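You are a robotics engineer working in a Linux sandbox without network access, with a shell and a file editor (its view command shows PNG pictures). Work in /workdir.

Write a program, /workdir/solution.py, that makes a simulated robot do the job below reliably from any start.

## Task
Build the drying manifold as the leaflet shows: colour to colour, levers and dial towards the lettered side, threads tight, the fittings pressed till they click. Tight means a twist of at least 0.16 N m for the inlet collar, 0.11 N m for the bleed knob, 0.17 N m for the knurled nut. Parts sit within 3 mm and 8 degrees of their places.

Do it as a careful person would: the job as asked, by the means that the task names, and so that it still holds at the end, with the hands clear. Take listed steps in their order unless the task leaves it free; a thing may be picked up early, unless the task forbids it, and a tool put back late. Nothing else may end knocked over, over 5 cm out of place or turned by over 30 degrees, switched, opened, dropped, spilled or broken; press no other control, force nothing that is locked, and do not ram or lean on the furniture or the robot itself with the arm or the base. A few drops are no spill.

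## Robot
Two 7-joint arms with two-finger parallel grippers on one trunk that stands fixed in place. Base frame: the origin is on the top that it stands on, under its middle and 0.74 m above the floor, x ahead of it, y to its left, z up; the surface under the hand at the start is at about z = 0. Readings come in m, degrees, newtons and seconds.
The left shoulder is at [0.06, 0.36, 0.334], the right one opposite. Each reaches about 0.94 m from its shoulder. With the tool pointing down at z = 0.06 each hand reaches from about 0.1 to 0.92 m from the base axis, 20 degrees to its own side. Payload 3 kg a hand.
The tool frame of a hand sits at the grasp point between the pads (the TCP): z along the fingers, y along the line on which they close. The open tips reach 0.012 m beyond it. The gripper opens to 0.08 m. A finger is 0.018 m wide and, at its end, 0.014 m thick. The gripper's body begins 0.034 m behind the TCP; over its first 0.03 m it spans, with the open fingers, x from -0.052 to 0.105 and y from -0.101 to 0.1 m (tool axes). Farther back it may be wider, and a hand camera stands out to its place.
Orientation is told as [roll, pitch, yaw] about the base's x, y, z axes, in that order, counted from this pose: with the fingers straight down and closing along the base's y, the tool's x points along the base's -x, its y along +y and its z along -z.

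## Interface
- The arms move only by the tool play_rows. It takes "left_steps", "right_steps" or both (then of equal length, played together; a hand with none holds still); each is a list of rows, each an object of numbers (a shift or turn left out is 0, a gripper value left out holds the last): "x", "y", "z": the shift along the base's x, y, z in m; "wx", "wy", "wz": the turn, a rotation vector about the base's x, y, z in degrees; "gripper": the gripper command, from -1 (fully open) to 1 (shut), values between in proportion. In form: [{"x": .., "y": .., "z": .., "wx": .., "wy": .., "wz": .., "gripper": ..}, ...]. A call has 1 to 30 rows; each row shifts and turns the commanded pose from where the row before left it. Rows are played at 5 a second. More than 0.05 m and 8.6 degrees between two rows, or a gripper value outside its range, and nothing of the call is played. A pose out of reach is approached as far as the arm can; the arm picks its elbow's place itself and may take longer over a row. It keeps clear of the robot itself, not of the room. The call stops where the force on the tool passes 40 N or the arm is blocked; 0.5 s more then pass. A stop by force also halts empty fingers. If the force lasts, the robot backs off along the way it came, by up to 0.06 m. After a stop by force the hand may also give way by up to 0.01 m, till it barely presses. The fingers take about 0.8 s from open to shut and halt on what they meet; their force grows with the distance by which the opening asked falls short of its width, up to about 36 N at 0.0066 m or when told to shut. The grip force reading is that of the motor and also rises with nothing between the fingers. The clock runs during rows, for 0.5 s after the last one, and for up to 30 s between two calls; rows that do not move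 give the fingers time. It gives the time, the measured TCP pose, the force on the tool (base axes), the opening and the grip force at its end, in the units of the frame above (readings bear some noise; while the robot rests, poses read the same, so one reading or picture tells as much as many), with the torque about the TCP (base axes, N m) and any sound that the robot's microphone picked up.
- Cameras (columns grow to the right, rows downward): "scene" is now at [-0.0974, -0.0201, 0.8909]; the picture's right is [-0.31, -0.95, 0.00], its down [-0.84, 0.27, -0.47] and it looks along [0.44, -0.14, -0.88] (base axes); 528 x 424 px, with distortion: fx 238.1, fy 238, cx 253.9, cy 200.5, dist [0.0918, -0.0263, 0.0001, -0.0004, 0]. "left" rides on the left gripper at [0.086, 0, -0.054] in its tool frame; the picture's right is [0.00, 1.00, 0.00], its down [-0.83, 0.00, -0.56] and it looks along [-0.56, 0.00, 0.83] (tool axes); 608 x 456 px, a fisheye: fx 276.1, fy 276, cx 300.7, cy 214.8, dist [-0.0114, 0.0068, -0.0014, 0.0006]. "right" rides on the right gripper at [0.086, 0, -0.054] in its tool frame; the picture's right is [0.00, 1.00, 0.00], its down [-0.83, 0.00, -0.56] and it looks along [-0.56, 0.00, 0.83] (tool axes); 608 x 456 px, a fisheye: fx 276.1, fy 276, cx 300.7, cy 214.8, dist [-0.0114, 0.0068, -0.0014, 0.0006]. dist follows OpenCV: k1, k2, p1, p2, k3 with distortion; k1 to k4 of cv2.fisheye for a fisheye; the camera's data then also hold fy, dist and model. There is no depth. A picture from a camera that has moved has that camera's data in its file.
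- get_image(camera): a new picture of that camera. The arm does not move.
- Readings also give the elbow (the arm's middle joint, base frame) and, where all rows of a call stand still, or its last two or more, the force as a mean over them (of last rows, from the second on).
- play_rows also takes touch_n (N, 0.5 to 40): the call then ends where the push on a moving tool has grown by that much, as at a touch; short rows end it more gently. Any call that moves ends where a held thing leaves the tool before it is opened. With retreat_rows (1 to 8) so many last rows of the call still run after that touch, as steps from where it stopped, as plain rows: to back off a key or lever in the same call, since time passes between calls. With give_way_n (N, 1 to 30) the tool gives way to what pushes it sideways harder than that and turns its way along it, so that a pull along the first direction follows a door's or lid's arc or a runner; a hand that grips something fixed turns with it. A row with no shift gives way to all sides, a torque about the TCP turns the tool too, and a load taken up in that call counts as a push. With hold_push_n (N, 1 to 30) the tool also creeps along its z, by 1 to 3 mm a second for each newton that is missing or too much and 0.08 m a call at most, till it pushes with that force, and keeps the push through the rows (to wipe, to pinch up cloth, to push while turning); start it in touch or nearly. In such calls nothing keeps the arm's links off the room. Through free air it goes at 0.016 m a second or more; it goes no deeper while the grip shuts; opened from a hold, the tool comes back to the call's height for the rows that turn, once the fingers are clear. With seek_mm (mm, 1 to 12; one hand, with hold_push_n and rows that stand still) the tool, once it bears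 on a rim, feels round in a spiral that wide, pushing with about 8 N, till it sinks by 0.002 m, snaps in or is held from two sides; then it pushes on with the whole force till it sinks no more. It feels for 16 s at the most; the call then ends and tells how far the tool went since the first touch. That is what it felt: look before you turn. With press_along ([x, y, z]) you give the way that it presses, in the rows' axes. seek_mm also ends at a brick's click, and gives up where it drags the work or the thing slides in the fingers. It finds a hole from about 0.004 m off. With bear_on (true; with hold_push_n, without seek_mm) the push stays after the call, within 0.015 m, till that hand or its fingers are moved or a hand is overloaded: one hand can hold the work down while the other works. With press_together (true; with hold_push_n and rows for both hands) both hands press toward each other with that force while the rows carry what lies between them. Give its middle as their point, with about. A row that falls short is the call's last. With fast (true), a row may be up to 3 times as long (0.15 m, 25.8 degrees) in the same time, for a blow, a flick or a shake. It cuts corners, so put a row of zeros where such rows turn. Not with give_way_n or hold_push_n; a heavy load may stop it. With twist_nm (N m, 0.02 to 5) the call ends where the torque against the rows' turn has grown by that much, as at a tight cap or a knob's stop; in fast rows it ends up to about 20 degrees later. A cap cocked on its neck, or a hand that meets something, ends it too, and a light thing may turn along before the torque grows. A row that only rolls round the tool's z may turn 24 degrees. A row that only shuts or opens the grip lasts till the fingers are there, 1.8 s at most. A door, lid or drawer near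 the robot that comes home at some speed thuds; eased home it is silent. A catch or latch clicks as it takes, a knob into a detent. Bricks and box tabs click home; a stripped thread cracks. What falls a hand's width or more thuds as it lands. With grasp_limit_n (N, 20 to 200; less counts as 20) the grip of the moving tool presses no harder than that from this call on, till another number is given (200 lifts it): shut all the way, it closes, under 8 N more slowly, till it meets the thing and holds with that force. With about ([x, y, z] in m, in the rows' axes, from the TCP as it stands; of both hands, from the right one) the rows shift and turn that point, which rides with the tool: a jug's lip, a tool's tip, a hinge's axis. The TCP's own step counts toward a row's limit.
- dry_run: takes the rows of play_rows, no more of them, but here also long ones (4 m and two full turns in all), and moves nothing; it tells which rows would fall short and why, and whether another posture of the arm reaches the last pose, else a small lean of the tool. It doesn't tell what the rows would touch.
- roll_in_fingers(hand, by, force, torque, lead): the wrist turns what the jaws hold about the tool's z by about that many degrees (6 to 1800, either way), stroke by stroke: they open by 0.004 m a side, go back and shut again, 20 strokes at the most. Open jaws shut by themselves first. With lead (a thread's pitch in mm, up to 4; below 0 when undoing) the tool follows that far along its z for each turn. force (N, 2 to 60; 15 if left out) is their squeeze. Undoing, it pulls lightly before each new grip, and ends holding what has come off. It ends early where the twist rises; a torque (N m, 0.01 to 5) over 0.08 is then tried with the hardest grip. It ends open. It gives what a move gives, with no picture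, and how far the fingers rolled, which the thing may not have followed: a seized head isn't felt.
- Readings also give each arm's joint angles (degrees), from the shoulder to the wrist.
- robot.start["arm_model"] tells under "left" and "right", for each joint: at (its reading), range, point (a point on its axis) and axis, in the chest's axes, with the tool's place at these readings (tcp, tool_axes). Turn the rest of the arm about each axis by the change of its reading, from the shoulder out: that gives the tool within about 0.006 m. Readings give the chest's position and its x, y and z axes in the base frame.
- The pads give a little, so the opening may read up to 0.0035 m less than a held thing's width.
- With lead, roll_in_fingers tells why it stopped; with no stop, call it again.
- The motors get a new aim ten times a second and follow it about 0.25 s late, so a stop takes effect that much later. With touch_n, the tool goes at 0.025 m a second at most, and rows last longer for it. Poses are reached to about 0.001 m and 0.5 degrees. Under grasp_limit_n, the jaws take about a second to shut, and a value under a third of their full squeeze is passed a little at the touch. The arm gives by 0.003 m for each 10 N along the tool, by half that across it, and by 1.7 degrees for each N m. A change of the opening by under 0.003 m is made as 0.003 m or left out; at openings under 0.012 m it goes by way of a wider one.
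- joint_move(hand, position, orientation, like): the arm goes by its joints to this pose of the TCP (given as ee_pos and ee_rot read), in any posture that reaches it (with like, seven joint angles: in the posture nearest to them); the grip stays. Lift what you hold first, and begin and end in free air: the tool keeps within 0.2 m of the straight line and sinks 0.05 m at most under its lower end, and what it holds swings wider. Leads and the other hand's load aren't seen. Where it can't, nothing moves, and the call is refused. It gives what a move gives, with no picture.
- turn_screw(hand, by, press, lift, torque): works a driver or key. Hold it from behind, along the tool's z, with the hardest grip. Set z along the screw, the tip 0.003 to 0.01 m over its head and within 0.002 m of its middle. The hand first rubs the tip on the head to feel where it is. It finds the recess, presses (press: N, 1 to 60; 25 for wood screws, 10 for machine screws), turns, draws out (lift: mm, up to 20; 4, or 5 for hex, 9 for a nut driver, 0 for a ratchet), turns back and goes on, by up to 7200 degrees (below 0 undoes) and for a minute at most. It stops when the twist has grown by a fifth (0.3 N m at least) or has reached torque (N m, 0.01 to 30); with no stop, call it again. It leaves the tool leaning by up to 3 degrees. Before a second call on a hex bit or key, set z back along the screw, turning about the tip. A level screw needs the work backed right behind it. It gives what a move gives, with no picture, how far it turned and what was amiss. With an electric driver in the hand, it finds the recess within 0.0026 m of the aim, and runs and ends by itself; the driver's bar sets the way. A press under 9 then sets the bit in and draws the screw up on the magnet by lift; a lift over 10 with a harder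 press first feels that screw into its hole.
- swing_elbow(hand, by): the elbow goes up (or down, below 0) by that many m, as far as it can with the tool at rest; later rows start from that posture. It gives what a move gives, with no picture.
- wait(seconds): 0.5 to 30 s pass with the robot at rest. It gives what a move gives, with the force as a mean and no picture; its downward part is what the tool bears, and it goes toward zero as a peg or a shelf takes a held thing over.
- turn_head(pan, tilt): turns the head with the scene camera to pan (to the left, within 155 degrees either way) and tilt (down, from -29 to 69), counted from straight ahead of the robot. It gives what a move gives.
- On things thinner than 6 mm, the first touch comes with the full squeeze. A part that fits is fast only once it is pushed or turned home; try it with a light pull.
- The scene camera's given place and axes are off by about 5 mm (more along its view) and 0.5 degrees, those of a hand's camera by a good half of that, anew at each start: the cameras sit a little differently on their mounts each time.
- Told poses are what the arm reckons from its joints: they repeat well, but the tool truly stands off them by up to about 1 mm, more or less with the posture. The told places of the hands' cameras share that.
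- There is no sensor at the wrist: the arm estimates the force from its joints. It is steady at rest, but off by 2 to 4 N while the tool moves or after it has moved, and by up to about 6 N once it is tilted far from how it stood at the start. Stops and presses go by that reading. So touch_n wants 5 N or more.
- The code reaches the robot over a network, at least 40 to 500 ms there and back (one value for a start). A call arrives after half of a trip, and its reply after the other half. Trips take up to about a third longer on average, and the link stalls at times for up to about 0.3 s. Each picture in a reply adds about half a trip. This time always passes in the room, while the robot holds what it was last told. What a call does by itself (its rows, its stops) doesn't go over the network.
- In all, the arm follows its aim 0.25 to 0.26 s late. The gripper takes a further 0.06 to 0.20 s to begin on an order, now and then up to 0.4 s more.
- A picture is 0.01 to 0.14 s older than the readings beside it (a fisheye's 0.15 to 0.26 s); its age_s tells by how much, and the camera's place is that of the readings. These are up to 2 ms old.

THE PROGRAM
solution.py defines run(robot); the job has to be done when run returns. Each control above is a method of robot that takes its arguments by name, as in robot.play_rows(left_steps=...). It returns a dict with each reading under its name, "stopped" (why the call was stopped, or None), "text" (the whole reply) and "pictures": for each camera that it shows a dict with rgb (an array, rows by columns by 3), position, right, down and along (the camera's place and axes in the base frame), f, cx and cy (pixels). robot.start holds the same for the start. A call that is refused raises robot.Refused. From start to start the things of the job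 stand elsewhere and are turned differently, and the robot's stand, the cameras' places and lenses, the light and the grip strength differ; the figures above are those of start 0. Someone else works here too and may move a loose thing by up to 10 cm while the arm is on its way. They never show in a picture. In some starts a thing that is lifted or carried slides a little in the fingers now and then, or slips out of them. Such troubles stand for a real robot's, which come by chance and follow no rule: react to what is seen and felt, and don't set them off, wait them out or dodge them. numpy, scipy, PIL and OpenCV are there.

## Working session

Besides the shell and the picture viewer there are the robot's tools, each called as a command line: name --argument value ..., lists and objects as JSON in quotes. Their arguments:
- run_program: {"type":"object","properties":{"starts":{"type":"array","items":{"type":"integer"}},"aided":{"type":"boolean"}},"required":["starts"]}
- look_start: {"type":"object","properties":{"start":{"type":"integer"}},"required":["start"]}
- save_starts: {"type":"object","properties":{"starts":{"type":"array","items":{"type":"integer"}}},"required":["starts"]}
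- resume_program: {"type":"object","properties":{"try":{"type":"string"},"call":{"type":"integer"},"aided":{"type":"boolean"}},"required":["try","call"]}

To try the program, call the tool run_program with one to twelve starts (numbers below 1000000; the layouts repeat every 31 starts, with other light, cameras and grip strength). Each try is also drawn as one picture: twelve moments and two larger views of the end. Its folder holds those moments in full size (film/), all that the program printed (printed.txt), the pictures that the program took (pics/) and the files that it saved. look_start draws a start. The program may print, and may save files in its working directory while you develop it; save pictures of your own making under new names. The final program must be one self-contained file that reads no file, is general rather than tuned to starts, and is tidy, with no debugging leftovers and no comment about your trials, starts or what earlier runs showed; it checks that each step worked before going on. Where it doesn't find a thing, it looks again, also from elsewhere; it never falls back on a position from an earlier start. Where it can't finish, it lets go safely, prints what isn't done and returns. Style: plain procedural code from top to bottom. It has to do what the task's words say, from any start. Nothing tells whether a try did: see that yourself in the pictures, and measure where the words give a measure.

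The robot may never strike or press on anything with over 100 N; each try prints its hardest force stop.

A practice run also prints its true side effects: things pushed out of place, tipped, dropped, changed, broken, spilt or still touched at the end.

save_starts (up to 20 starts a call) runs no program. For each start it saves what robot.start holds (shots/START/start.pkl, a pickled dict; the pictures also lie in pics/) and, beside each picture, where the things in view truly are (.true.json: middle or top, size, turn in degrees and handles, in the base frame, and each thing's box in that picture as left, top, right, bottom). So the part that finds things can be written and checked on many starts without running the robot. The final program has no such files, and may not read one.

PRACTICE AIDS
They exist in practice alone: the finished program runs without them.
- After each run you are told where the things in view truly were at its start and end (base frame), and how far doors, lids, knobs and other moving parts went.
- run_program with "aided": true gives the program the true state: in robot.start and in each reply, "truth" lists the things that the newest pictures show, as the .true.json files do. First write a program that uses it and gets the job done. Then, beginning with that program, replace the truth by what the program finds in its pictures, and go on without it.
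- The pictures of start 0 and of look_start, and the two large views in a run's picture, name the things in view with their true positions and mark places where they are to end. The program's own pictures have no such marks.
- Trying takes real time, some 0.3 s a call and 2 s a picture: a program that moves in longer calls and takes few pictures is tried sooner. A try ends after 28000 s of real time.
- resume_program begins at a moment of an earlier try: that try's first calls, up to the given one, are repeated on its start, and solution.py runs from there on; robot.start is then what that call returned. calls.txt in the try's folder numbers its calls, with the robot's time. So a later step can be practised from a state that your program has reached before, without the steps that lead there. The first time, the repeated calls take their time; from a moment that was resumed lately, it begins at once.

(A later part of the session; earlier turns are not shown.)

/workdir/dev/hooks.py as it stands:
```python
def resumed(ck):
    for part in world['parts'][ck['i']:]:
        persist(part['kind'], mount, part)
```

```bash
cd /workdir; cat dev/parts/60_plan.py
```

```text
# ---------------------------------------------------------------- choosing grips

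# How each part is taken near its top and near its foot: the level (mm) that the fingers may reach, and its width there.
GRIPS = {'filter': ((27, 36), (21, 36)), 'collar': ((35, 34), (21, 56)), 'eye': ((40, 16), (34, 38)),
         'nut': ((10, 25), (5.5, 16)), 'knob': ((14, 26), (10, 7)), 'gauge': ((43, 18), (22, 14)),
         'stopper': ((15.5, 20), (11, 11.6)), 'valve': ((30, 20), (11, 11.6)), 'tail': ((28, 12), (21, 17))}
PUSH = 0.035
PAD = np.array([(x, 0, z) for x in (-9, 9) for z in (-6, 12)]) * MM
FLATS = {'valve': [AHEAD], 'gauge': [SIDEWAYS, -SIDEWAYS], 'eye': [SIDEWAYS, -SIDEWAYS]}
SPINS = {'valve': [0], 'gauge': [0], 'eye': [0, 180], 'nut': [90, -90]}


def grip_at(kind, end, rotation):
    """A grip near the top or the foot of a part, with the tool turned like this in the part's frame."""
    limit, across = np.array(GRIPS[family(kind)][end == 'foot']) * MM
    reach = apply(rotation, PAD)[:, 2]
    lever_hidden = family(kind) == 'valve' and end == 'top' and rotation[0, 0] < 0
    return dict(end=end, width=across, risk=3 * lever_hidden,
                pose=raised(rotation, limit - (reach.max() if end == 'foot' else reach.min())))


def upright(part):
    return abs(part['pose'][2, 2]) > 0.7


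def square_grips(part):
    """The grips from above that lie flat against a part."""
    shape, up = SHAPES[part['kind']], part['pose'][2, :3]
    rolls = range(0, 360, 15) if upright(part) else (heading(up), heading(up) + 180)
    if part['kind'] in ('eye', 'gauge'):
        rolls = range(0, 360, 90)
    turns = [turn(UP, roll) @ turn(SIDEWAYS, lean) @ FINGERS_DOWN for roll in rolls for lean in range(-180, 180, 15)]
    grips = [grip_at(part['kind'], end, each) for each in turns if each[:3, 2] @ up < -0.66 for end in ('top', 'foot')]
    return [grip for grip in grips if abs(clearance(placed(hand_shape(grip['width']), grip['pose']), shape)) < 0.8 * MM]


def pinches(part):
    """Grips across a lying part at any angle; it may turn in them, so they serve only to move it.

    Aslant, they are safe only near the part's middle."""
    middle = apply(part['pose'], SHAPES[part['kind']][0]['corners'].mean(axis=0))
    grid = level_grid(middle, 0.07, 0.07, MM)
    footprint = grid[heights(body(part), grid) > 0]
    grips = []
    for yaw, offset in itertools.product(range(0, 360, 15), (0, 4, -4, 9, -9, 16, -16)):
        axes = tool_down(middle, yaw) @ shift(AHEAD * offset * MM)
        points = apply(inverse(axes), footprint)
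        between = points[abs(points[:, 0]) < 10 * MM, 1]
        if len(between) > 80 and np.ptp(between) < 0.071:
            slant = abs(axes[:3, 1] @ part['pose'][:3, 2])
            risk = 3 + abs(offset) * (0.1 + 0.5 * slant) + 1.5 * (0.7 < slant < 0.95)
            centred = inverse(part['pose']) @ axes @ shift(SIDEWAYS * (between.min() + between.max()) / 2)
            grips += [dict(end='any', width=np.ptp(between) + MM, risk=risk, pose=centred @ turn(SIDEWAYS, lean))
                      for lean in range(-45, 46, 15)]
    return grips


def room_at(pose, opening, solid):
    """The room round the open hand at this pose and on its way there; below 0 where it would touch something."""
    shape = hand_shape(opening)
    if clearance(placed(shape, pose), solid) < 0.7 * MM:
        return -1
    return min(clearance(placed(shape, each), solid) for each in (raised(pose, 8 * MM), backed(pose, 0.025), backed(pose, 0.05)))


def fitted(grip, part, solid):
    """The grip clear of the ground, opened as wide and set as deep as there is room for; or None."""
    pose, shape = part['pose'] @ grip['pose'], body(part)
    if clearance(placed(hand_shape(grip['width'] + 5 * MM), raised(pose, 8 * MM)), solid) < 0:
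        return None
    for slack, shallower in np.array([(14, 0), (9, 0), (9, 3), (5, 0), (5, 3), (9, 8.5)]) * MM:
        opening = min(grip['width'] + slack, 0.08)
        tips = apply(pose, corners_of(hand_shape(opening)[:2]))
        lift = max(0, (heights(supports(), tips) + 1.5 * MM - tips[:, 2]).max()) + shallower
        goal = raised(pose, lift)
        deep = lift < 8.6 * MM and (shallower < 4 * MM or corners_of(shape)[:, 2].max() - tips[:, 2].min() > 0.017 and upright(part))
        room = room_at(goal, opening, solid) if deep else -1
        if room > min(3 * MM, slack / 4) and clearance(placed(hand_shape(opening), goal), shape) > 1.5 * MM:
            cost = (22 - min(room / MM, 8) - (slack - shallower) / MM) / 3
            return dict(grip, pose=inverse(part['pose']) @ goal, opening=opening, cost=cost)
    return None


def takings(part, grips, solid):
    """Those of these grips with which a hand can take a part where it rests, the best first."""
    solid = near(solid, centre(part), 0.25) + TABLE
    strains = {hand: strain(hand, centre(part)) for hand in HANDS}
    queue = sorted((grip['risk'] + angle_between(grip['pose'][:3, 2], -part['pose'][2, :3]) / 12, index, '', grip)
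                   for index, grip in enumerate(grips))
    while queue:
        cost, index, hand, grip = heapq.heappop(queue)
        if hand:
            if route(hand, backed(part['pose'] @ grip['pose'], 0.05), [part['pose'] @ grip['pose']]):
                yield hand, grip
            continue
        grip = fitted(grip, part, solid)
        for hand in HANDS if grip else ():
            goal = part['pose'] @ grip['pose']
            total = cost + grip['cost'] + sum(1 + 4 * (other == hand and apart(goal, pose)[1] < 25)
                                              for other, pose in part['tried'] if apart(goal, pose)[0] < 0.025)
            rank = total + 8 * (strains[hand] - min(strains.values())) + (1 + goal[0, 0]) / 4
            if total < 15 and strains[hand] < 0.42:
                heapq.heappush(queue, (rank, index, hand, dict(grip, cost=total)))


def any_taking(part, solid):
    """The best hand and grip with which to move a part at all, or None."""
    return next(takings(part, square_grips(part) + ([] if upright(part) else pinches(part)), solid), None)


def neighbours(part, within):
    """The loose parts round this one; first those that are near and tall."""
    loose = [other for other in world['parts'] if other is not part and other['pose'] is not None and not other['seater']]
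    return sorted((other for other in loose if length(centre(other) - centre(part)) < within),
                  key=lambda other: length(centre(other) - centre(part)) - 2 * centre(other)[2])[:4]


def in_the_way(part):
    """The loose parts that keep the hands from this one."""
    others = neighbours(part, 0.14)
    for count in range(1, len(others) + 1):
        taking = any_taking(part, surroundings(part, *others[:count]))
        if taking:
            goal = part['pose'] @ taking[1]['pose']
            return [other for other in others[:count] if room_at(goal, taking[1]['opening'], body(other)) < 3 * MM]
    return []


def pushes(part, solid):
    """The steps in which a part can slide, each with how near it stays to what stands round it."""
    shape = body(part)
    axis, grid = np.array([each['corners'].mean(axis=0) for each in shape]), level_grid(centre(part), 0.12, 0.12, 4 * MM)
    above = heights(solid, grid) - corners_of(shape)[:, 2].min()
    walls, tall = grid[above > 4 * MM][:, :2], np.minimum(above[above > 4 * MM], 0.1)
    for way in range(0, 360, 15):
        steps = [turn(UP, way)[:3, 0] * PUSH * share for share in (0.25, 0.5, 0.75, 1)]
        steps = list(itertools.takewhile(lambda step: clearance(placed(shape, shift(0.7 * step + 4 * MM * UP)), fixtures()) > -MM, steps))
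        room = [(length((axis + step)[:, None, :2] - walls) - 0.4 * tall).min(initial=0.06) for step in [0] + steps]
        if len(steps) > 1 and room[-1] > room[0] + MM:
            yield -np.mean(room[1:]) / MM, way, length(steps[-1])


def pushing(part):
    """The hand, its pose beside a part and the step with which it pushes the part farthest into the open; or None."""
    shape, solid = body(part), near(surroundings(part), centre(part), 0.25) + TABLE
    corners = np.vstack([corners_of(shape), shape[0]['corners'].mean(axis=0)])
    options = sorted((cost + abs(slant) / 8 + abs(aside) / 4 + abs(lean) / 8, way, far, slant, aside, roll, lean)
                     for (cost, way, far), slant, aside, roll, lean in itertools.product(
                         pushes(part, solid), (0, 15, -15, 30, -30), (0, 8, -8, 16, -16), range(0, 360, 90), (0, 20, -20)))
    for _, way, far, slant, aside, roll, lean in options:
        step, toward = turn(UP, way)[:3, 0] * far, turn(UP, way + slant)
        start = tool_down(corners[-1] + toward[:3, 1] * aside * MM, way + slant + roll, lean)
        tips = apply(start, corners_of(FINGERS)[corners_of(FINGERS)[:, 2] > 0])
        own, fingers = (apply(inverse(toward), points) for points in (corners, tips))
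        beside = np.maximum(fingers[:, 1].min() - own[:, 1], own[:, 1] - fingers[:, 1].max())
        if beside[-1] > 0:
            continue
        back = toward[:3, 0] * (own[beside <= 0, 0].min() - fingers[:, 0].max() - 3.5 * MM)
        floor = heights(supports(), np.vstack([tips + back + step * by for by in (0, 0.5, 1)])).max() + 1.5 * MM
        start = shift(back + UP * (floor - tips[:, 2].min())) @ start
        if (floor < corners[-1, 2] + 3 * MM and room_at(start, 0, solid + shape) > MM
                and all(clearance(placed(hand_shape(0), shift(step * by) @ start), solid) > MM for by in (0.5, 1))):
            for hand in sorted(HANDS, key=lambda hand: strain(hand, corners[-1])):
                tried = any(other == hand and apart(start, pose)[0] < 8 * MM for other, pose in part['tried'])
                if not tried and route(hand, backed(start, 0.05), [start, shift(step) @ start]):
                    return hand, start, step
    return None


def way_out(part):
    """The part to move first so as to free this one, with the push for it if it is not to be taken."""
    if any_taking(part, surroundings(part)):
        return part, None
    for other in in_the_way(part) + neighbours(part, 0.06):
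        if any_taking(other, surroundings(other)):
            return other, None
    racked = upright(part) and on_rack(heights(supports(), centre(part)[None])[0])
    stroke = None if racked else pushing(part)
    if stroke:
        return part, stroke
    for other in neighbours(part, 0.14):
        if any_taking(other, surroundings(other)):
            return other, None
    raise Setback('no hand can get at it')


def squared(kind, hold):
    """The pose in the hand of a part that is held by its top: midway between the fingers and with its flats against them."""
    x = hold[:3, 0] if family(kind) == 'valve' else SIDEWAYS * np.sign(hold[1, 0]) if kind in FLATS else AHEAD
    return frame(hold[:3, 3] * (1, 0, 1), hold[:3, 2] * (1, 0, 1), x)


def seating(hand, part, hold):
    """The best turn about its seat for a part held like this, or None."""
    solid = near(surroundings(part), seat_of(part)[:3, 3], 0.25)
    opening = (GRIPS[family(part['kind'])][0][1] + 9) * MM
    half = THREADS[part['kind']][1] if part['kind'] in THREADS else 10
    options = []
    for spin in SPINS.get(family(part['kind']), range(-180, 180, 15)):
        goal = seat_of(part) @ turn(UP, spin) @ inverse(squared(part['kind'], hold))
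        room = room_at(goal, opening, solid)
        if room > MM:
            options.append((goal[0, 0] - min(room / MM, 10), spin, goal))
    return next((spin for _, spin, goal in sorted(options, key=lambda option: option[0])
                 if route(hand, raised(goal, 0.06), [goal @ turn(UP, by * half) for by in (0, 0.5, 1, 0, -0.5, -1)])), None)


def meeting(giver, part, hold):
    """The giving hand's pose and the other hand's grip for handing a part over, or None."""
    kind, gives = part['kind'], inverse(hold)
    solid = surroundings(part) + TABLE
    takes = [grip_at(kind, 'top', frame(0 * UP, -UP, x)) for x in FLATS.get(family(kind), [gives[:3, 1], -gives[:3, 1]])]
    takes = [grip for grip in takes if seating(OTHER[giver], part, inverse(grip['pose'])) is not None and clearance(
        placed(hand_shape(grip['width'] + 0.012), grip['pose']), placed(hand_shape(GRIPS[family(kind)][1][1] * MM), gives)) > MM]
    pair = frame(gives[:3, 3], gives[:3, 2] + UP, gives[:3, 2] - UP + 0.01 * gives[:3, 0])
    facing = frame(0 * UP, SIDEWAYS * (1 if giver == 'right' else -1), -UP)
    for roll, yaw, ahead, grip in itertools.product((0, 20, -20, 45, -45, 90, -90, 135, -135, 180), (0, 25, -25), (0.38, 0.46), takes):
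        pose = shift([ahead, 0, 0.22]) @ turn(UP, yaw) @ turn(SIDEWAYS, roll) @ facing @ inverse(pair)
        give, take = pose @ gives, pose @ grip['pose']
        hands = placed(hand_shape(0.04), give) + placed(hand_shape(0.04), take)
        if (max(give[2, 2], take[2, 2]) < 0.1 and clearance(hands, solid) > 0.02 and route(giver, give, [backed(give, 0.06)])
                and route(OTHER[giver], backed(take, 0.12), [take])):
            return give, grip
    return None


def straight(grip):
    return grip['end'] == 'top' and grip['pose'][2, 2] < -0.999


def by_foot(grip):
    return grip['end'] == 'foot' and grip['pose'][2, 2] > -0.01 and grip['pose'][2, 0] < 0.01


def plan(part):
    """The hand and grip with which a part gets to its seat, straight or by way of the other hand; or None."""
    grips = square_grips(part)
    for hand, grip in itertools.islice(takings(part, filter(straight, grips), surroundings(part)), 8):
        if seating(hand, part, inverse(grip['pose'])) is not None:
            return hand, grip
    for hand, grip in itertools.islice(takings(part, filter(by_foot, grips), surroundings(part)), 8):
        if meeting(hand, part, inverse(grip['pose'])):
            return hand, grip
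    return None


def in_its_turn(part, pose, question):
    """The answer to a question about a part at this pose, once the parts before it are mounted."""
    poses = [other['pose'] for other in world['parts']]
    for other in itertools.takewhile(lambda other: other is not part, world['parts']):
        other['pose'] = seat_of(other)
    part['pose'] = pose
    answer = question(part)
    for other, before in zip(world['parts'], poses):
        other['pose'] = before
    return answer


def easy_to_take(part):
    taking = any_taking(part, surroundings(part))
    return taking is not None and taking[1]['cost'] < 7


def free_spots(part):
    """Level places within both arms' reach, the roomiest first."""
    grid = level_grid(np.array([0.36, 0, 0]), 0.2, 0.3, 5 * MM)
    grid[..., 2] = heights(surroundings(part), grid)
    flat = cv2.morphologyEx(np.float32(grid[..., 2]), cv2.MORPH_GRADIENT, np.ones((3, 3))) < MM
    room = 5 * MM * cv2.distanceTransform(np.uint8(flat & (grid[..., 2] < BOARD_TOP + MM)), cv2.DIST_L2, 5)
    worth = (np.minimum(room, 0.045) - 0.15 * length(grid - (0.26, 0, 0)) + 0.05) * (room > 0.02)
    for hand in HANDS:
        worth *= length(grid[..., :2] - arms[hand]['points'][0][:2]) > 0.29
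    spots = []
    for index in np.argsort(-worth.ravel())[:(worth > 0).sum()]:
        spot = grid.reshape(-1, 3)[index]
        if len(spots) < 20 and all(length(spot - other) > 0.035 for other in spots):
            spots.append(spot)
    return spots


def laydown(hand, part):
    """Where this hand can put its part down, lying as it did, so that it is easy to take again; at worst its old place."""
    shape, hold, solid = SHAPES[part['kind']], part['hold'], surroundings(part) + TABLE
    opening = min(np.ptp(apply(hold, corners_of(shape))[:, 1]) + 8 * MM, 0.08)
    options = []
    for spot, yaw in itertools.product(free_spots(part), (0, 90, -90, 180, 45, -45, 135, -135)):
        pose = resting(shape, turn(UP, yaw) @ shift(-part['rested'][:3, 3]) @ part['rested'], spot)
        goal = pose @ inverse(hold)
        goal = raised(goal, max(0, spot[2] + 1.5 * MM - apply(goal, corners_of(hand_shape(opening)))[:, 2].min()))
        if (room_at(goal, opening, solid) > 3 * MM and clearance(placed(shape, raised(pose, 0.012)), solid) > 0.01
                and route(hand, raised(goal, 0.04), [goal], True)):
            chosen = in_its_turn(part, pose, plan)
            options.append((chosen[1]['cost'] if chosen else 99, goal))
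            if options[-1][0] < 2 or len(options) == 16:
                break
    return min(options, key=lambda option: option[0], default=(0, part['rested'] @ inverse(hold)))[1]
```

```bash
cd /workdir; cat dev/parts/70_work.py; cat dev/main.py dev/config.py dev/lg.py
```

```text
# ---------------------------------------------------------------- handling

def gripping(hand, across):
    return -4 * MM < width(hand) - across < 2 * MM


def empty(hand):
    return width(hand) < 3 * MM


def carry(hand, goal, onward=()):
    travel(hand, goal, None, onward)
    require(gripping(hand, held_by(hand)['width']), 'it left the fingers')


def take(hand, part, grip):
    """Shuts the fingers on a resting part, after a last look from just above it."""
    shape, pose = SHAPES[part['kind']], part['pose']
    goal = pose @ grip['pose']
    again = any(apart(goal, earlier)[0] < 0.02 for _, earlier in part['tried'])
    part['tried'].append((hand, goal))
    park(OTHER[hand])
    travel(hand, backed(goal, 0.05), grip['opening'], [goal])
    views, screens = [photograph(hand)], near(surroundings(part), centre(part), 0.12)
    seen = refine(shape, pose, views, screens, (2 * MM, 2 * MM, 1e-6, 1e-3, 1e-3, 3), (5, 3, 2))
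    if likeness(shape, seen, views, screens)[0] > 0.2:
        pose, goal = seen, seen @ grip['pose']
    else:
        require(again, 'it is no longer there')
    feel(hand, backed(goal, 0.035))
    require(feel(hand, goal), 'the fingers met something')
    move(hand, [goal], touch_n=6)
    jaws(hand, 0)
    if not (gripping(hand, grip['width']) or grip['end'] == 'any' and 7 * MM < width(hand) < grip['width']):
        world['misses'] += [centre(part)] * empty(hand)
        jaws(hand, grip['opening'])
        raise Setback('the fingers did not close on it')
    hold = inverse(tool(hand)) @ pose
    hold[1, 3] = inverse(grip['pose'])[1, 3]
    part.update(hand=hand, hold=hold, width=grip['width'], last=centre(part), rested=pose, pose=None)


def pick(hand, part, grip):
    take(hand, part, grip)
    move(hand, [raised(tool(hand), 0.04)])
    require(not empty(hand), 'it left the fingers')


def release(part):
    """Opens the fingers a little and draws the hand back."""
    hand = part['hand']
    pose = tool(hand) @ part['hold']
    jaws(hand, min(max(width(hand), part['width'] - MM) + 0.01, 0.08))
    part.update(hand=None, pose=pose)
    move(hand, [backed(tool(hand), 0.05)])


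def put_down(part):
    hand = part['hand']
    goal = laydown(hand, part)
    travel(hand, raised(goal, 0.04), None, [goal])
    require(not empty(hand), 'it left the fingers')
    feel(hand, raised(goal, 5 * MM))
    move(hand, [raised(goal, -MM)], touch_n=5)
    release(part)


def push(part, hand, start, step):
    """Pushes a part that no grip reaches towards the open, with the side of the shut fingers."""
    part['tried'].append((hand, start))
    park(OTHER[hand])
    travel(hand, backed(start, 0.05), 0, [start, shift(step) @ start])
    feel(hand, backed(start, 0.03))
    require(feel(hand, start), 'the fingers met something')
    feel(hand, shift(step) @ start, 7)
    part['pose'] = shift(0.8 * (tool(hand) - start)[:3, 3]) @ part['pose']
    eased = shift(-0.1 * step) @ tool(hand)
    move(hand, [eased, backed(eased, 0.05)])


def free(part):
    """Moves a part into the open; if no hand gets at it, moves a neighbour away or pushes the part out."""
    first, stroke = way_out(part)
    if stroke:
        push(part, *stroke)
        return
    if first is not part:
        locate(first)
    taking = any_taking(first, surroundings(first))
    require(taking, 'no hand can get at it')
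    pick(taking[0], first, taking[1])
    put_down(first)


def regard(part, views, give):
    """Corrects the pose of a part in the fingers, which can slide and turn only between their faces."""
    at = tool(part['hand'])
    pose = at @ part['hold']
    hands = [each for hand in HANDS for each in placed(hand_shape(width(hand)), tool(hand))[:2]]
    axes = frame(pose[:3, 3], pose[:3, 2], cross(at[:3, 1], pose[:3, 2]))
    pose = refine(SHAPES[part['kind']], pose, views, hands, give, (8, 6, 4, 3, 2), axes)
    part['hold'] = inverse(at) @ pose
    return likeness(SHAPES[part['kind']], pose, views, hands)[0]


def hand_over(part):
    """Passes a part that is held by its foot to the other hand, which takes it by its top."""
    giver, taker = part['hand'], OTHER[part['hand']]
    found = meeting(giver, part, part['hold'])
    require(found, 'the hands cannot meet')
    give, grip = found
    carry(giver, give, [backed(give, 0.06)])
    meet = give @ part['hold'] @ grip['pose']
    travel(taker, backed(meet, 0.12), grip['width'] + 0.012, [meet])
    require(move(taker, [backed(meet, 0.05)]), 'the hands cannot meet')
    regard(part, [photograph(taker), photograph(giver)], (3 * MM, MM, 3 * MM, 1, 6, 10))
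    pose = tool(giver) @ part['hold']
    move(taker, [backed(pose @ grip['pose'], 0.03)])
    require(feel(taker, pose @ grip['pose'], 8), 'the hands cannot meet')
    move(taker, [pose @ grip['pose']], touch_n=8)
    hold = inverse(tool(taker)) @ pose
    jaws(taker, 0)
    if not gripping(taker, grip['width']):
        jaws(taker, grip['width'] + 0.012)
        move(taker, [backed(meet, 0.12)])
        raise Setback('the other hand did not close on it')
    jaws(giver, part['width'] + 0.012)
    part.update(hand=taker, hold=hold, width=grip['width'], rested=shift(part['rested'][:3, 3]))
    move(giver, [backed(tool(giver), 0.06)])
    park(giver)


def fetch(part):
    """Gets a part into a hand, held by its top."""
    for _ in range(6):
        locate(part)
        chosen = plan(part)
        if chosen:
            pick(chosen[0], part, chosen[1])
            if not straight(chosen[1]):
                hand_over(part)
            return
        free(part)
    raise Setback('no hand can get at it')


def prepare(part):
    """Moves a part into the open now if it would be hard to take in its turn."""
    for _ in range(5):
        if part['pose'] is not None and part['score'] > SURE and in_its_turn(part, part['pose'], easy_to_take):
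            return
        locate(part)
        if in_its_turn(part, part['pose'], easy_to_take):
            return
        free(part)


# ---------------------------------------------------------------- mounting

# How far above its seat (mm) each part meets the rim, and how far where it rests once it has gone in.
ENTRIES = {'filter': (24, 0), 'collar': (26, 6), 'eye': (21, 0), 'nut': (17, 8), 'knob': (12, 9)}
PUSH_FIT = (13, 5)
# For each thread: the turn (degrees) that it takes, half a stroke, the fingertips' level (mm) and the twist (N m) to end with.
THREADS = {'collar': (1080, 60, 42, 0.25), 'nut': (2160, 33, 11, 0.22), 'knob': (2160, 60, 15, 0.2)}


def rise(part):
    """How far the held part's foot is above its seat."""
    return (tool(part['hand']) @ part['hold'])[2, 3] - seat_of(part)[2, 3]


def bear_down(hand, force):
    """Presses along the tool till it sinks no more."""
    for _ in range(4):
        before = tool(hand)[2, 3]
        play(hand, still(5), hold_push_n=force)
        if before - tool(hand)[2, 3] < 3 * MM:
            return


def ease(hand):
    """Takes the load off the tool where it stands, so that it doesn't jerk the part when the fingers open."""
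    play(hand, still(7), hold_push_n=4, give_way_n=4)


def seated_parts(*but):
    return [each for part in world['parts'] if part['seater'] and part['pose'] is not None
            and not any(part is other for other in but) for each in body(part)]


def enter(part):
    """Lowers the held part into its place, feeling for it where it lands on the rim."""
    hand, kind = part['hand'], part['kind']
    rim, rest = np.array(ENTRIES.get(kind, PUSH_FIT)) * MM
    if seating(hand, part, part['hold']) is None:
        park(hand)
    spin = seating(hand, part, part['hold'])
    require(spin is not None, 'its seat is out of reach')
    for reach in (4, 6, 8):
        part['hold'] = squared(kind, part['hold'])
        goal = seat_of(part) @ turn(UP, spin) @ inverse(part['hold'])
        carry(hand, raised(goal, 0.105 - seat_of(part)[2, 3]), [goal])
        views = [photograph(hand)]
        sight_block(views, seated_parts() + placed(SHAPES[kind], tool(hand) @ part['hold']))
        regard(part, views, (0.3 * MM, 0.1 * MM, 0.5 * MM, 0.1, 0.5, 10))
        part['hold'] = squared(kind, part['hold'])
        goal = seat_of(part) @ turn(UP, spin) @ inverse(part['hold'])
        feel(hand, raised(goal, rim + 5 * MM))
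        move(hand, [raised(goal, -2 * MM)], touch_n=6)
        bear_down(hand, 7)
        if rise(part) > (rim + rest) / 2:
            play(hand, still(10), hold_push_n=8, seek_mm=reach)
        require(gripping(hand, part['width']), 'it left the fingers')
        if rise(part) < (rim + rest) / 2:
            part['seater'] = hand
            return
    raise Setback('it did not go in')


def rolling(angle, step):
    count = int(abs(angle) / step) + 1
    return [{'wz': float(angle / count)} for _ in range(count)]


def screw(part):
    """Turns a threaded part in strokes that clear its neighbours and tells whether it got tight.

    Where the twist rises, it has to do so twice more in slow strokes."""
    hand, wide = part['hand'], part['width'] + 8 * MM
    turns, half, level, twist = THREADS[part['kind']]
    axis = np.r_[(tool(hand) @ part['hold'])[:2, 3], seat_of(part)[2, 3] + (level + 12) * MM]
    middle = frame(axis, -UP, tool(hand)[:3, 0])
    jaws(hand, wide)
    require(feel(hand, middle, 8), 'the fingers met something')
    part['hold'] = inverse(tool(hand)) @ frame(axis - UP * (level + 12) * MM, UP, (tool(hand) @ part['hold'])[:3, 0])
    rises, last = 0, part['rolled'] + 1.4 * turns
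    while rises < 3 and part['rolled'] < last:
        start, step = (12, 2) if rises or part['rolled'] > 1.2 * turns else (half, 23)
        back = (rows_along(tool(hand), [spun(middle, turn(UP, start))]) if rises
                else rolling(start - gap(middle, tool(hand))[1][2], 23))
        play(hand, [{'gripper': 1 - wide / 0.04}] + back + [{'gripper': 1.0}])
        require(gripping(hand, part['width']) and apart(tool(hand), middle)[0] < 4 * MM, 'the fingers did not close on it')
        rises = rises + 1 if 'torque' in str(play(hand, rolling(-2 * start, step), twist_nm=twist)['stopped']) else 0
        part['rolled'] += max(start - gap(middle, tool(hand))[1][2], 5)
    return rises == 3 and part['rolled'] > 0.9 * turns


def press(part):
    """Presses a fitting till it clicks."""
    for force in (26, 30, 30):
        if not state['clicked']:
            play(part['hand'], still(10), hold_push_n=force, give_way_n=4)
    ease(part['hand'])


def inspect(part, views):
    """Fits the height and the turn of a part in its seat to the views and tells how well they show it there."""
    shape = SHAPES[part['kind']]
    sight_block(views, seated_parts())
    screens = near(surroundings(part), seat_of(part)[:3, 3], 0.12)
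    pose = frame(seat_of(part)[:3, 3], UP, part['pose'][:3, 0])
    levels = np.arange(0, 0.013, MM)[:, None] * UP
    pose = shift(levels[likeness(shape, pose, views, screens, levels).argmax()]) @ pose
    part['pose'] = refine(shape, pose, views, screens, (0.3 * MM, 0.3 * MM, 2 * MM, 0.01, 0.01, 8), (5, 4, 3, 2))
    return likeness(shape, part['pose'], views, screens)[0]


def askew(part):
    """By how many degrees a lever or the dial misses the lettered side."""
    return heading((inverse(seat_of(part)) @ part['pose'])[:3, 0]) if family(part['kind']) in ('valve', 'gauge') else 0


def regain(part):
    """Takes hold of a part in its seat again: turns a fitting that has clicked the right way, draws out what is loose."""
    hand, error = part['seater'], askew(part)
    grip = grip_at(part['kind'], 'top', frame(0 * UP, -UP, inverse(part['hold'])[:3, 0]))
    take(hand, part, dict(grip, opening=grip['width'] + 9 * MM))
    if state['clicked']:
        play(hand, rolling(-error, 3) + still(2))
    elif not play(hand, [{'z': MM}] * 12, touch_n=6)['stopped']:
        part.update(seater=None, rolled=0)


def mount(part):
    """Puts a part in its place, makes it fast and checks it; called again, it goes on from what it finds."""
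    kind = part['kind']
    if part['seater'] and inspect(part, look_at(centre(part))) < LIKE_ENOUGH:
        part.update(seater=None, rolled=0, last=centre(part), pose=None)
    if part['seater']:
        regain(part)
    else:
        fetch(part)
    if not part['seater']:
        state['clicked'] = False
        enter(part)
    if kind in ENTRIES:
        ease(part['hand'])
    else:
        press(part)
    tight = kind not in THREADS or screw(part)
    release(part)
    inspect(part, [photograph(part['seater'])])
    require(tight, 'it is not tight')
    require(kind in ENTRIES or state['clicked'], 'it has not clicked')
    require(abs(askew(part)) < 4, 'it does not face the lettered side')
    part.update(pose=frame(seat_of(part)[:3, 3], UP, part['pose'][:3, 0]), mounted=True)


def recover():
    """Lets go of what a hand still holds, where that is safe, and takes the hands away."""
    for hand in HANDS:
        part = held_by(hand)
        if part and part['seater']:
            release(part)
        elif part and empty(hand):
            part.update(hand=None, last=tool(hand)[:3, 3] * (1, 1, 0) + UP * 0.02)
    for hand in sorted(HANDS, key=lambda hand: held_by(hand) is not None):
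        if held_by(hand):
            put_down(held_by(hand))
        else:
            move(hand, [backed(tool(hand), 0.03)])
        park(hand)


def persist(name, action, *arguments):
    """Tries a step till it works, a few times at most, and tells whether it did."""
    for attempt in range(7):
        try:
            if attempt > 0:
                recover()
            if attempt == 4:
                survey()
            action(*arguments)
            return True
        except Exception as trouble:
            print(f'{name}: {trouble}')
    return False


def kit():
    """The parts in the leaflet's order, each with its seat in the block's frame; x points to the lettered side."""
    steps = [('filter', BACK_ROW, BORE, -16), ('collar', BACK_ROW, BORE, 0), ('eye', BACK_ROW, np.mean(STUDS), 0)]
    steps += [('nut', BACK_ROW, y, 4) for y in STUDS]
    steps += [('knob', BACK_ROW, KNOB_HOLE, -12), ('gauge', BACK_ROW, GAUGE_HOLE, -13)]
    steps += [('stopper', PORT_ROW, y, -13) for colour, y in PORTS if colour == 'black']
    steps += [(f'{colour} {name}', PORT_ROW, y, z) for name, z in (('valve', -13), ('tail', 22))
              for colour, y in PORTS if colour != 'black']
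    return [dict(kind=kind, seat=shift(np.array(place) * MM) @ turn(UP, 180), pose=None, last=None, hand=None,
                 seater=None, mounted=False, tried=[], rolled=0) for kind, *place in steps]


def run(robot):
    state.update(robot=robot, reading=robot.start, clicked=False)
    read_arms(robot.start)
    world.update(parts=kit(), cloths=[], misses=[])
    if persist('survey', survey):
        for part in world['parts']:
            if not persist(part['kind'], prepare, part):
                persist('letting go', recover)
        for part in world['parts']:
            persist(part['kind'], mount, part)
    persist('letting go', recover)
    missing = [part['kind'] for part in world['parts'] if not part['mounted']]
    print('Not done: ' + ', '.join(missing) if missing else 'The manifold is built.')


# ======== development wrapper
import pickle, time, os, sys
exec(open('/workdir/dev/config.py').read())
np.set_printoptions(suppress=True, linewidth=200, precision=1)
LOG = open('log.txt', 'w', buffering=1); T0 = time.time(); D = dict(n=0, pics=0, truth=[], part=None)
NAMES = {'filter': 'pleated filter', 'collar': 'inlet collar', 'eye': 'hanging eye', 'nut': 'knurled nut', 'knob': 'bleed knob', 'gauge': 'pressure gauge', 'stopper': 'blanking stopper'}
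def log(*a): print(*a, file=LOG)
_print = print
def print(*a, **k):
    _print(*a, **k)
    if 'file' not in k:
        log('!!', *a)
        e = sys.exc_info()[1]
        if e is not None and not isinstance(e, Setback):
            import traceback; log(traceback.format_exc())
            if 'Refused' not in type(e).__name__: raise SystemExit
class Proxy:
    def __init__(s, r): s.r = r; s.start = r.start; s.Refused = r.Refused
    def __getattr__(s, name):
        def call(**k):
            if time.time() - T0 > CAP or os.path.exists('/workdir/dev/STOP'): log('CAP'); raise SystemExit
            r = getattr(s.r, name)(**k); D['n'] += 1
            if name == 'get_image': D['truth'] = r.get('truth', []); D['pics'] += 1
            special = {a: b for a, b in k.items() if a not in ('left_steps', 'right_steps', 'touch_n', 'camera')}
            if name == 'dry_run':
                if 'every row is in reach' not in r: log('   dry_run:', r['text'][:150].replace('\n', ' '))
            elif r.get('stopped') or special or r.get('heard'):
                h = k.get('hand') or ('left' if 'left_steps' in k else 'right')
                extra = {a: b for a, b in r.items() if not a.startswith(('left_', 'right_', 'chest', 'head')) and a not in ('t', 'text', 'pictures', 'truth', 'stops so far') and 'joints allow' not in a and not a.startswith('row ') and b is not None}
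                log(f"   #{D['n']} {name} {h[0]} {special or ''} {extra} p{np.array(r[h + '_ee_pos']) * 1000} f{r[h + '_ft_force']} m{r[h + '_moment'][2]} w{r[h + '_width'] * 1000:.1f}")
            return r
        return call
def versus(part):
    n = NAMES.get(part['kind'], part['kind'].replace('tail', 'hose tail'))
    pose = tool(part['hand']) @ part['hold'] if part['hand'] else part['pose']
    ts = [t for t in D['truth'] if t['name'] == n]
    if pose is None: return f'nopose true {[t["centre"] for t in ts]}'
    c = apply(pose, middle_of(SHAPES[part['kind']])); out = f"at {c * 1000} tilt {angle_between(pose[:3, 2], UP):.0f}"
    if not ts: return out
    t = min(ts, key=lambda t: length(c - t['centre']))
    out += f" err {(c - t['centre']) * 1000} true tilt {t['tilt']}"
    if family(part['kind']) in FLATS and t['tilt'] < 20: out += f" yaw {heading(pose[:3, 0]):.0f} true {(t['yaw'] + 90) % 360 - 180}"
    return out
def wrap(name, before=None, after=None):
    f = globals()[name]
    def g(*a, **k):
        if before: before(*a)
        r = f(*a, **k)
        if after: after(r, *a)
        return r
    globals()[name] = g
def checkpoint(tag, part):
    i = [p is part for p in world['parts']].index(True)
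    log(f"== {tag} {i} {part['kind']} call {D['n']} t {state['reading']['t']:.0f} real {time.time() - T0:.0f}")
    pickle.dump(dict(world=world, cameras=cameras, arms=arms, n=D['n'], i=i, tag=tag), open(f"ck_{D['n']}.pkl", 'wb'))
def dump(tag, part, views, **more):
    keep = ('rgb', 'told', 'pose', 'hand', 'camera', 'model', 'dist', 'f', 'fy', 'cx', 'cy')
    pickle.dump(dict(views=[{k: v[k] for k in keep} for v in views], world=world, cameras=cameras, i=[p is part for p in world['parts']].index(True),
                     reading={k: v for k, v in state['reading'].items() if k not in ('pictures', 'truth')}, truth=D['truth'], **more), open(f"{tag}_{D['pics']:03d}.pkl", 'wb'))
wrap('photograph', None, lambda r, c: D.update(view=r))
wrap('mount', lambda p: checkpoint('mount', p))
wrap('survey', None, lambda r: log('survey', [f"{p['kind']} {p.get('score', 0):.2f}" for p in world['parts'] if p.get('score', 0) < 0.55], f"t {state['reading']['t']:.0f} real {time.time() - T0:.0f}"))
wrap('free', lambda p: checkpoint('free', p))
wrap('confirm', lambda p, v, e: dump('confirm', p, v), lambda r, p, v, e: log(f" confirm {p['kind']} pic{D['pics']} n{len(v)} {p.get('score', 0):.2f}", versus(p)))
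wrap('take', lambda h, p, g: log(f" take {p['kind']} {h} {g['end']} w{g['width'] * 1000:.0f} o{g['opening'] * 1000:.0f} cost {g.get('cost', 0):.1f} lean {angle_between((p['pose'] @ g['pose'])[:3, 2], -UP):.0f}"),
     lambda r, h, p, g: log(f"  taken pic{D['pics']} w{width(h) * 1000:.1f}"))
wrap('push', lambda p, h, s, st: log(f" push {p['kind']} {h} {s[:3, 3] * 1000} step {st * 1000} lean {angle_between(s[:3, 2], -UP):.0f}"))
wrap('regard', lambda p, v, g: (dump('regard', p, v), log('  regard before', versus(p))), lambda r, p, v, g: log(f"  regard after pic{D['pics']} {r:.2f}", versus(p)))
wrap('hand_over', None, lambda r, p: log(f"  handed w{width(p['hand']) * 1000:.1f}"))
wrap('enter', None, lambda r, p: log(f"  entered rise {rise(p) * 1000:.1f}"))
wrap('screw', None, lambda r, p: log(f"  screwed {r} rolled {p['rolled']:.0f}"))
wrap('release', lambda p: log(f"  release rise {rise(p) * 1000:.1f}"))
wrap('inspect', None, lambda r, p, v: (dump('inspect', p, v), log(f"  inspect pic{D['pics']} {r:.2f} rise {(p['pose'] - seat_of(p))[2, 3] * 1000:.1f}", versus(p))))
wrap('put_down', lambda p: log(f"  put down {p['kind']} w{width(p['hand']) * 1000:.1f}"))
wrap('regain', lambda p: log(f" regain {p['kind']} askew {askew(p):.1f} clicked {state['clicked']}"))
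wrap('sight_block', None, lambda r, v, s: log('  block', world['block'][:2, 3] * 1000, f"{heading(world['block'][:3, 0]):.1f}", [(t['centre'], t['yaw']) for t in D['truth'] if t['name'] == 'manifold block']))
exec(open('/workdir/dev/hooks.py').read())
_run = run
def run(robot):
    robot = Proxy(robot)
    try:
        if RESUME:
            state['clicked'] = False; ck = pickle.load(open(RESUME, 'rb')); world.update(ck['world']); cameras.update(ck['cameras']); arms.update(ck['arms'])
            state.update(robot=robot, reading=robot.wait(seconds=0.5)); D['n'] = ck['n'] + 1
            resumed(ck)
        else:
            _run(robot)
    finally:
        log(f"cpu {time.process_time():.0f}")
        log(f"== end call {D['n']} t {state['reading']['t']:.0f} real {time.time() - T0:.0f}")
RESUME=None
CAP=600
import sys,re
out=[];dr=0;tw=[]
full='-t' in sys.argv
for l in open(f'/workdir/runs/{sys.argv[1]}/log.txt' if '/' not in sys.argv[1] else sys.argv[1]):
    l=l.rstrip()
    if 'dry_run' in l: dr+=1; continue
    if 'twist_nm' in l and not full:
        m=re.search(r'p\[ *(\S+) +(\S+) +(\S+) *\].* w(\S+)',l); s=re.search(r'row (\d+) \([^)]*\): the (\w+)',l)
        tw.append(f"{float(m[3]):.0f}"+(f"{s[2][0].upper()}{s[1]}" if s else '')+('!w0' if float(m[4])<2 else '')); continue
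    if tw: out.append('   tw '+' '.join(tw)); tw=[]
    if dr>3: out.append(f'   ({dr} dry)')
    dr=0
    if l.startswith('  block') and '-b' not in sys.argv: continue
    if 'regard before' in l and '-b' not in sys.argv: continue
    l=re.sub(r",? ?\"(left|right) joints allow a turn about the tool's z of\": (\[[^\]]*\]|'[^']*'|\"[^\"]*\")",'',l)
    l=re.sub(r"; the commanded pose[^'\"]*(row's line[^'\"]*)?",'',l)
    l=l.replace("the force on the tool changed by as much as was asked","touch").replace("it sank and bears again, or is held from two sides","sank").replace("stopped in row","row").replace("'stopped': ","").replace('play_rows','').replace(" hand)",")")
    l=re.sub(r"'s line, as far along as the tool got",'',l); l=re.sub(r", 'row \d+ \((left|right)\)': [\"'][^\"']*[\"']",'',l); l=re.sub(r", 'stops so far': '[^']*'",'',l)
    l=l.replace("the force on the tool passed its limit at 40 N (the readings are from after the stop)","40N").replace(" (left)","").replace(" (right)","").replace("'hold_push_n': ","hp").replace("'seek_mm': ","seek").replace("{}","").replace(" tool went since the first touch","").replace("true tilt","tt")
    l=re.sub(r"[{}'\"]","",l); l=re.sub(r" +"," ",l).replace("[ ","[").replace(" ]","]"); l=re.sub(r" m-?\d\.\d+ w"," w",l) if not full else l
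    out.append(l)
print('\n'.join(out))
```

```bash
cd /workdir; cat dev/parts/20_camera.py dev/parts/30_fit.py
```

```text
# ---------------------------------------------------------------- cameras

def project(view, points):
    """The pixels at which a view shows these points."""
    seen = (points - view['pose'][:3, 3]) @ view['pose'][:3, :3]
    radius, depth, k = length(seen[..., :2]) + 1e-12, seen[..., 2], view['dist']
    if view['model'] == 'fisheye':
        angle = np.arctan2(radius, depth)
        square = angle * angle
        scale = angle * (1 + square * (k[0] + square * (k[1] + square * (k[2] + square * k[3])))) / radius
    else:
        depth = np.maximum(depth, 0.6 * radius)
        square = (radius / depth) ** 2
        scale = (1 + square * (k[0] + square * (k[1] + square * k[4]))) / depth
    return seen[..., :2] * scale[..., None] * (view['f'], view['fy']) + (view['cx'], view['cy'])


def sample(image, pixels):
    """The image's values at these pixels, 0 outside it."""
    grid = np.asarray(pixels, np.float32).reshape(-1, pixels.shape[-2], 2)
    values = cv2.remap(image, grid, None, cv2.INTER_LINEAR)
    return values.reshape(pixels.shape[:-1] + image.shape[2:])


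def photograph(camera):
    view = dict(state['robot'].get_image(camera=camera)['pictures'][camera], camera=camera)
    view['told'] = shift(view['position'])
    view['told'][:3, :3] = np.stack([view['right'], view['down'], view['along']], axis=1)
    view['hand'] = placed(hand_shape(width(camera))[:3], tool(camera)) if camera in HANDS else []
    return develop(view)


# Each paint: its hue and how far that may stray, its ranges of saturation and brightness, the weight of its
# edges, and how it stands out: by its colour, by being darker, or by any contrast.
PAINTS = {
    'red': (0, 10, (0.48, 2), (0.1, 9), 1, 'colour'),
    'yellow': (45, 9, (0.62, 2), (0.15, 9), 1, 'colour'),
    'green': (125, 40, (0.3, 2), (0.08, 9), 1, 'colour'),
    'blue': (222, 25, (0.36, 2), (0.1, 9), 1, 'colour'),
    'orange': (18, 8, (0.58, 2), (0.15, 9), 1, 'colour'),
    'wood': (37, 9, (0.24, 0.6), (0.2, 9), 1, 'colour'),
    'rack': (25, 6, (0.35, 0.66), (0.15, 9), 0.5, 'contrast'),
    'brass': (42, 12, (0.62, 2), (0.12, 9), 1.5, 'colour'),
    'coloured': (0, 999, (0.3, 2), (0.05, 9), 1, 'colour'),
    'black': (0, 999, (-1, 0.5), (-1, 0.33), 1, 'darker'),
    'slate': (0, 999, (-1, 0.35), (-1, 0.55), 1, 'contrast'),
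    'steel': (0, 999, (-1, 0.27), (0.14, 9), 1, 'contrast'),
    'white': (0, 999, (-1, 0.2), (0.4, 9), 1, 'contrast'),
    'pleats': (0, 999, (-1, 0.45), (0.15, 9), 0.5, 'contrast'),
    'lever': (0, 999, (-1, 0.4), (0.15, 9), 0.7, 'contrast'),
    'face': (0, 999, (-1, 0.7), (0.14, 9), 0.7, 'contrast'),
    'mirror': (0, 999, (-1, 2), (-1, 9), 0.4, 'contrast'),
    'gap': (0, 999, (-1, 2), (-1, 9), 1, 'contrast'),
    'hole': (0, 999, (-1, 2), (-1, 9), 2.5, 'darker')}


def painted(view, paint):
    """A map of how much each pixel looks like this paint."""
    if paint not in view['paints']:
        hue, stray, (pale, rich), (dark, bright) = PAINTS[paint][:4]
        hues, saturation, value = np.moveaxis(cv2.cvtColor(view['colours'] / 255, cv2.COLOR_RGB2HSV), -1, 0)
        inside = np.min([(stray - abs((hues - hue + 180) % 360 - 180)) / 6, (saturation - pale) / 0.12,
                         (rich - saturation) / 0.12, (value - dark) / 0.1, (bright - value) / 0.1], axis=0)
        view['paints'][paint] = np.uint8(255 * np.clip(0.5 + inside, 0, 1))
    return view['paints'][paint]


def in_sight(view, points, screens=()):
    """Which points lie in the picture, hidden neither by the camera's own hand nor by the screens."""
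    pixels = project(view, points)
    rows, columns = view['rgb'].shape[:2]
    inside = ((pixels > 3) & (pixels < (columns - 4, rows - 4))).all(axis=1)
    inside &= length(pixels - (view['cx'], view['cy'])) < 1.04 * view['f']
    eye = view['pose'][:3, 3]
    distance = length(points - eye)
    return inside & (cast(view['hand'] + list(screens), eye, unit(points - eye))[1] > distance - 2.5 * MM)


def balance(views, points, colour):
    """The gains that give the surface at these points this colour."""
    seen = np.vstack([sample(view['rgb'], project(view, points))[in_sight(view, points)] for view in views])
    return np.float32(colour / np.maximum(np.median(seen, axis=0), 10))


def develop(view):
    """Applies what is known of the camera's mount and colour cast to a view."""
    lens = cameras[view['camera']]
    view['pose'] = view['told'] @ nudge(lens['mount'])
    view['colours'] = cv2.GaussianBlur(np.float32(view['rgb']), (0, 0), 0.7) * lens['gains']
    view['tones'], view['paints'] = np.log(view['colours'] + 20), {}
    grey = view['tones'].mean(axis=2)
    view['detail'] = cv2.GaussianBlur(grey, (0, 0), 1.5) - cv2.GaussianBlur(grey, (0, 0), 6)
    return view


# ---------------------------------------------------------------- fitting shapes to pictures

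def outline(shape, eye, spacing):
    """Points along the edges of a shape that show from eye, with their outward directions and their paints."""
    facing = frame(eye, middle_of(shape) - eye, (0.31, 0.53, 0.79))[:3, :3]
    points, along, owners = [], [], []
    for index, each in enumerate(shape):
        corners = each['corners']
        seen = (corners - eye) @ facing
        flat = seen[:, :2] * (seen[0, 2] / seen[:, 2:])
        loop = cv2.convexHull(np.float32(flat / MM), returnPoints=False)[:, 0]
        onward = np.roll(loop, -1)
        sides = length(flat[onward] - flat[loop])
        run = np.cumsum(sides)
        count = max(12, int(run[-1] / spacing))
        at = (np.arange(count) + 0.5) * run[-1] / count
        side = np.searchsorted(run, at)
        along.append((corners[onward] - corners[loop])[side])
        points.append(corners[onward[side]] - along[-1] * ((run[side] - at) / sides[side])[:, None])
        owners += [index] * count
    points = np.vstack(points)
    outward = unit(cross(np.vstack(along), points - eye))
    both = np.vstack([points - 0.4 * MM * outward, points + 0.9 * MM * outward])
    inside, outside = cast(shape, eye, both - eye)[0].reshape(2, -1)
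    paints = np.array([each['paint'] for each in shape] + [''])
    keep = (inside == owners) & (paints[inside] != paints[outside])
    return points[keep], outward[keep], paints[inside[keep]]


def solve(residual, give, drift):
    """The step that makes residual small, with outliers set aside; give and drift hold it near its origin."""
    first = residual(np.zeros(len(give)))
    slopes = np.stack([(residual(step * 1e-3) - first) / 1e-3 for step in np.diag(give)], axis=1)
    step = np.zeros(len(give))
    for scale in (4, 2, 1, 0.7, 0.7, 0.7):
        weighted = slopes.T / (1 + ((first + slopes @ step) / scale) ** 2)
        step = -np.linalg.solve(weighted @ slopes + 4 * np.eye(len(give)), weighted @ first + 4 * drift / give)
    return step * give


def nudge(step):
    """The pose change for three shifts (m) and three turns (degrees)."""
    return shift(step[:3]) @ turn(step[3:6], length(step[3:6]))


def marks(shape, pose, view, screens, spacing):
    """A shape's edge points in a view: in its own frame, as pixels, their normals, their paints, and the share hidden."""
    points, outward, paints = outline(shape, apply(inverse(pose), view['pose'][:3, 3]), spacing)
    keep = in_sight(view, apply(pose, points + MM * outward), screens)
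    pixels, beside = project(view, apply(pose, np.stack([points[keep], (points + 0.1 * MM * outward)[keep]])))
    return points[keep], pixels, unit(beside - pixels), paints[keep], (~keep).sum()


def edge_strength(view, paint, pixels, normals, margin):
    """How much these pixels look like the border of something of this paint, from 0 up."""
    inner, outer = pixels - margin * normals, pixels + margin * normals
    step = sample(view['tones'], outer) - sample(view['tones'], inner)
    kind = PAINTS[paint][5]
    strength = np.maximum(step.sum(axis=-1) / 1.73, 0) if kind == 'darker' else length(step)
    strength = strength * sample(painted(view, paint), inner - normals) / 255
    if kind == 'colour':
        strength = strength * (1 - sample(painted(view, paint), outer + normals) / 300)
    return strength


def edges(shape, pose, view, screens, reach):
    """The shape's edge points with the pixels where the view shows them, their normals and their weights."""
    points, pixels, normals, paints, _ = marks(shape, pose, view, screens, size_of(shape) / 30)
    offsets = np.arange(-reach, reach + 0.1, 0.5)
    weights = np.zeros(len(points))
    for paint in set(paints):
        own = paints == paint
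        across = normals[own][:, None]
        strength = edge_strength(view, paint, pixels[own][:, None] + offsets[:, None] * across, across, 1)
        best = (strength * (1 - 0.5 * (offsets / reach) ** 2)).argmax(axis=1)
        near = strength * (abs(offsets - offsets[best][:, None]) < 1.6)
        peak = np.maximum(near - 0.6 * near.max(axis=1, keepdims=True), 0)
        pixels[own] += across[:, 0] * (peak @ offsets / (peak.sum(axis=1) + 1e-9))[:, None]
        weights[own] = np.clip(near.max(axis=1) / 0.25 - 0.15, 0, 1) * min(1, PAINTS[paint][4])
    return points, pixels, normals, weights


def misfit(view, pose, found):
    points, pixels, normals, weights = found
    return ((project(view, apply(pose, points)) - pixels) * normals).sum(axis=1) * weights


def refine(shape, pose, views, screens, give, reaches=(6, 4, 3, 2), axes=np.eye(4)):
    """The pose moved so that the shape's edges meet those in the views.

    give tells how far it may go along and round each of the axes, in m and degrees."""
    about = shift(apply(pose, middle_of(shape)) - axes[:3, 3]) @ axes
    moved, drift = lambda step: about @ nudge(step) @ inverse(about) @ pose, np.zeros(6)
    for reach in reaches:
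        found = [edges(shape, moved(drift), view, screens, reach) for view in views]
        drift = drift + solve(lambda step: np.concatenate(
            [misfit(view, moved(drift + step), each) for view, each in zip(views, found)]), np.array(give), drift)
    return moved(drift)


def likeness(shape, pose, views, screens, shifts=np.zeros((1, 3)), slack=0.0):
    """How well the views show the shape at this pose, from 0 to 1, for each of the shifts."""
    middle = apply(pose, middle_of(shape))
    agreed, asked = np.zeros(len(shifts)), 12.0
    for view in views:
        _, pixels, normals, paints, hidden = marks(shape, pose, view, screens, size_of(shape) / 14)
        agreed, asked = agreed + 0.15 * hidden, asked + 0.5 * hidden
        slide = project(view, middle + shifts) - project(view, middle)
        margin = 1.5 + slack * view['f'] / length(middle - view['pose'][:3, 3])
        for paint in set(paints):
            own = paints == paint
            spots = pixels[own] + slide[:, None]
            along = normals[own] @ [[0, 1], [-1, 0]] * margin
            clutter = length(sample(view['tones'], spots + along) - sample(view['tones'], spots - along))
            strength = edge_strength(view, paint, spots, normals[own], margin) - 0.6 * clutter
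            agreed += PAINTS[paint][4] * np.clip(strength / 0.3, 0, 1).sum(axis=1)
            asked += PAINTS[paint][4] * own.sum()
    return agreed / asked


def search(shape, poses, views, screens, span, step):
    """For each pose the best of its shifts on a level grid, with its likeness; the best first."""
    line = np.arange(-span, span + step / 2, step)
    shifts = np.array([(x, y, 0) for x in line for y in line])
    results = []
    for pose in poses:
        scores = likeness(shape, pose, views, screens, shifts, step / 2)
        results.append((scores.max(), shift(shifts[scores.argmax()]) @ pose))
    return sorted(results, key=lambda result: -result[0])
```

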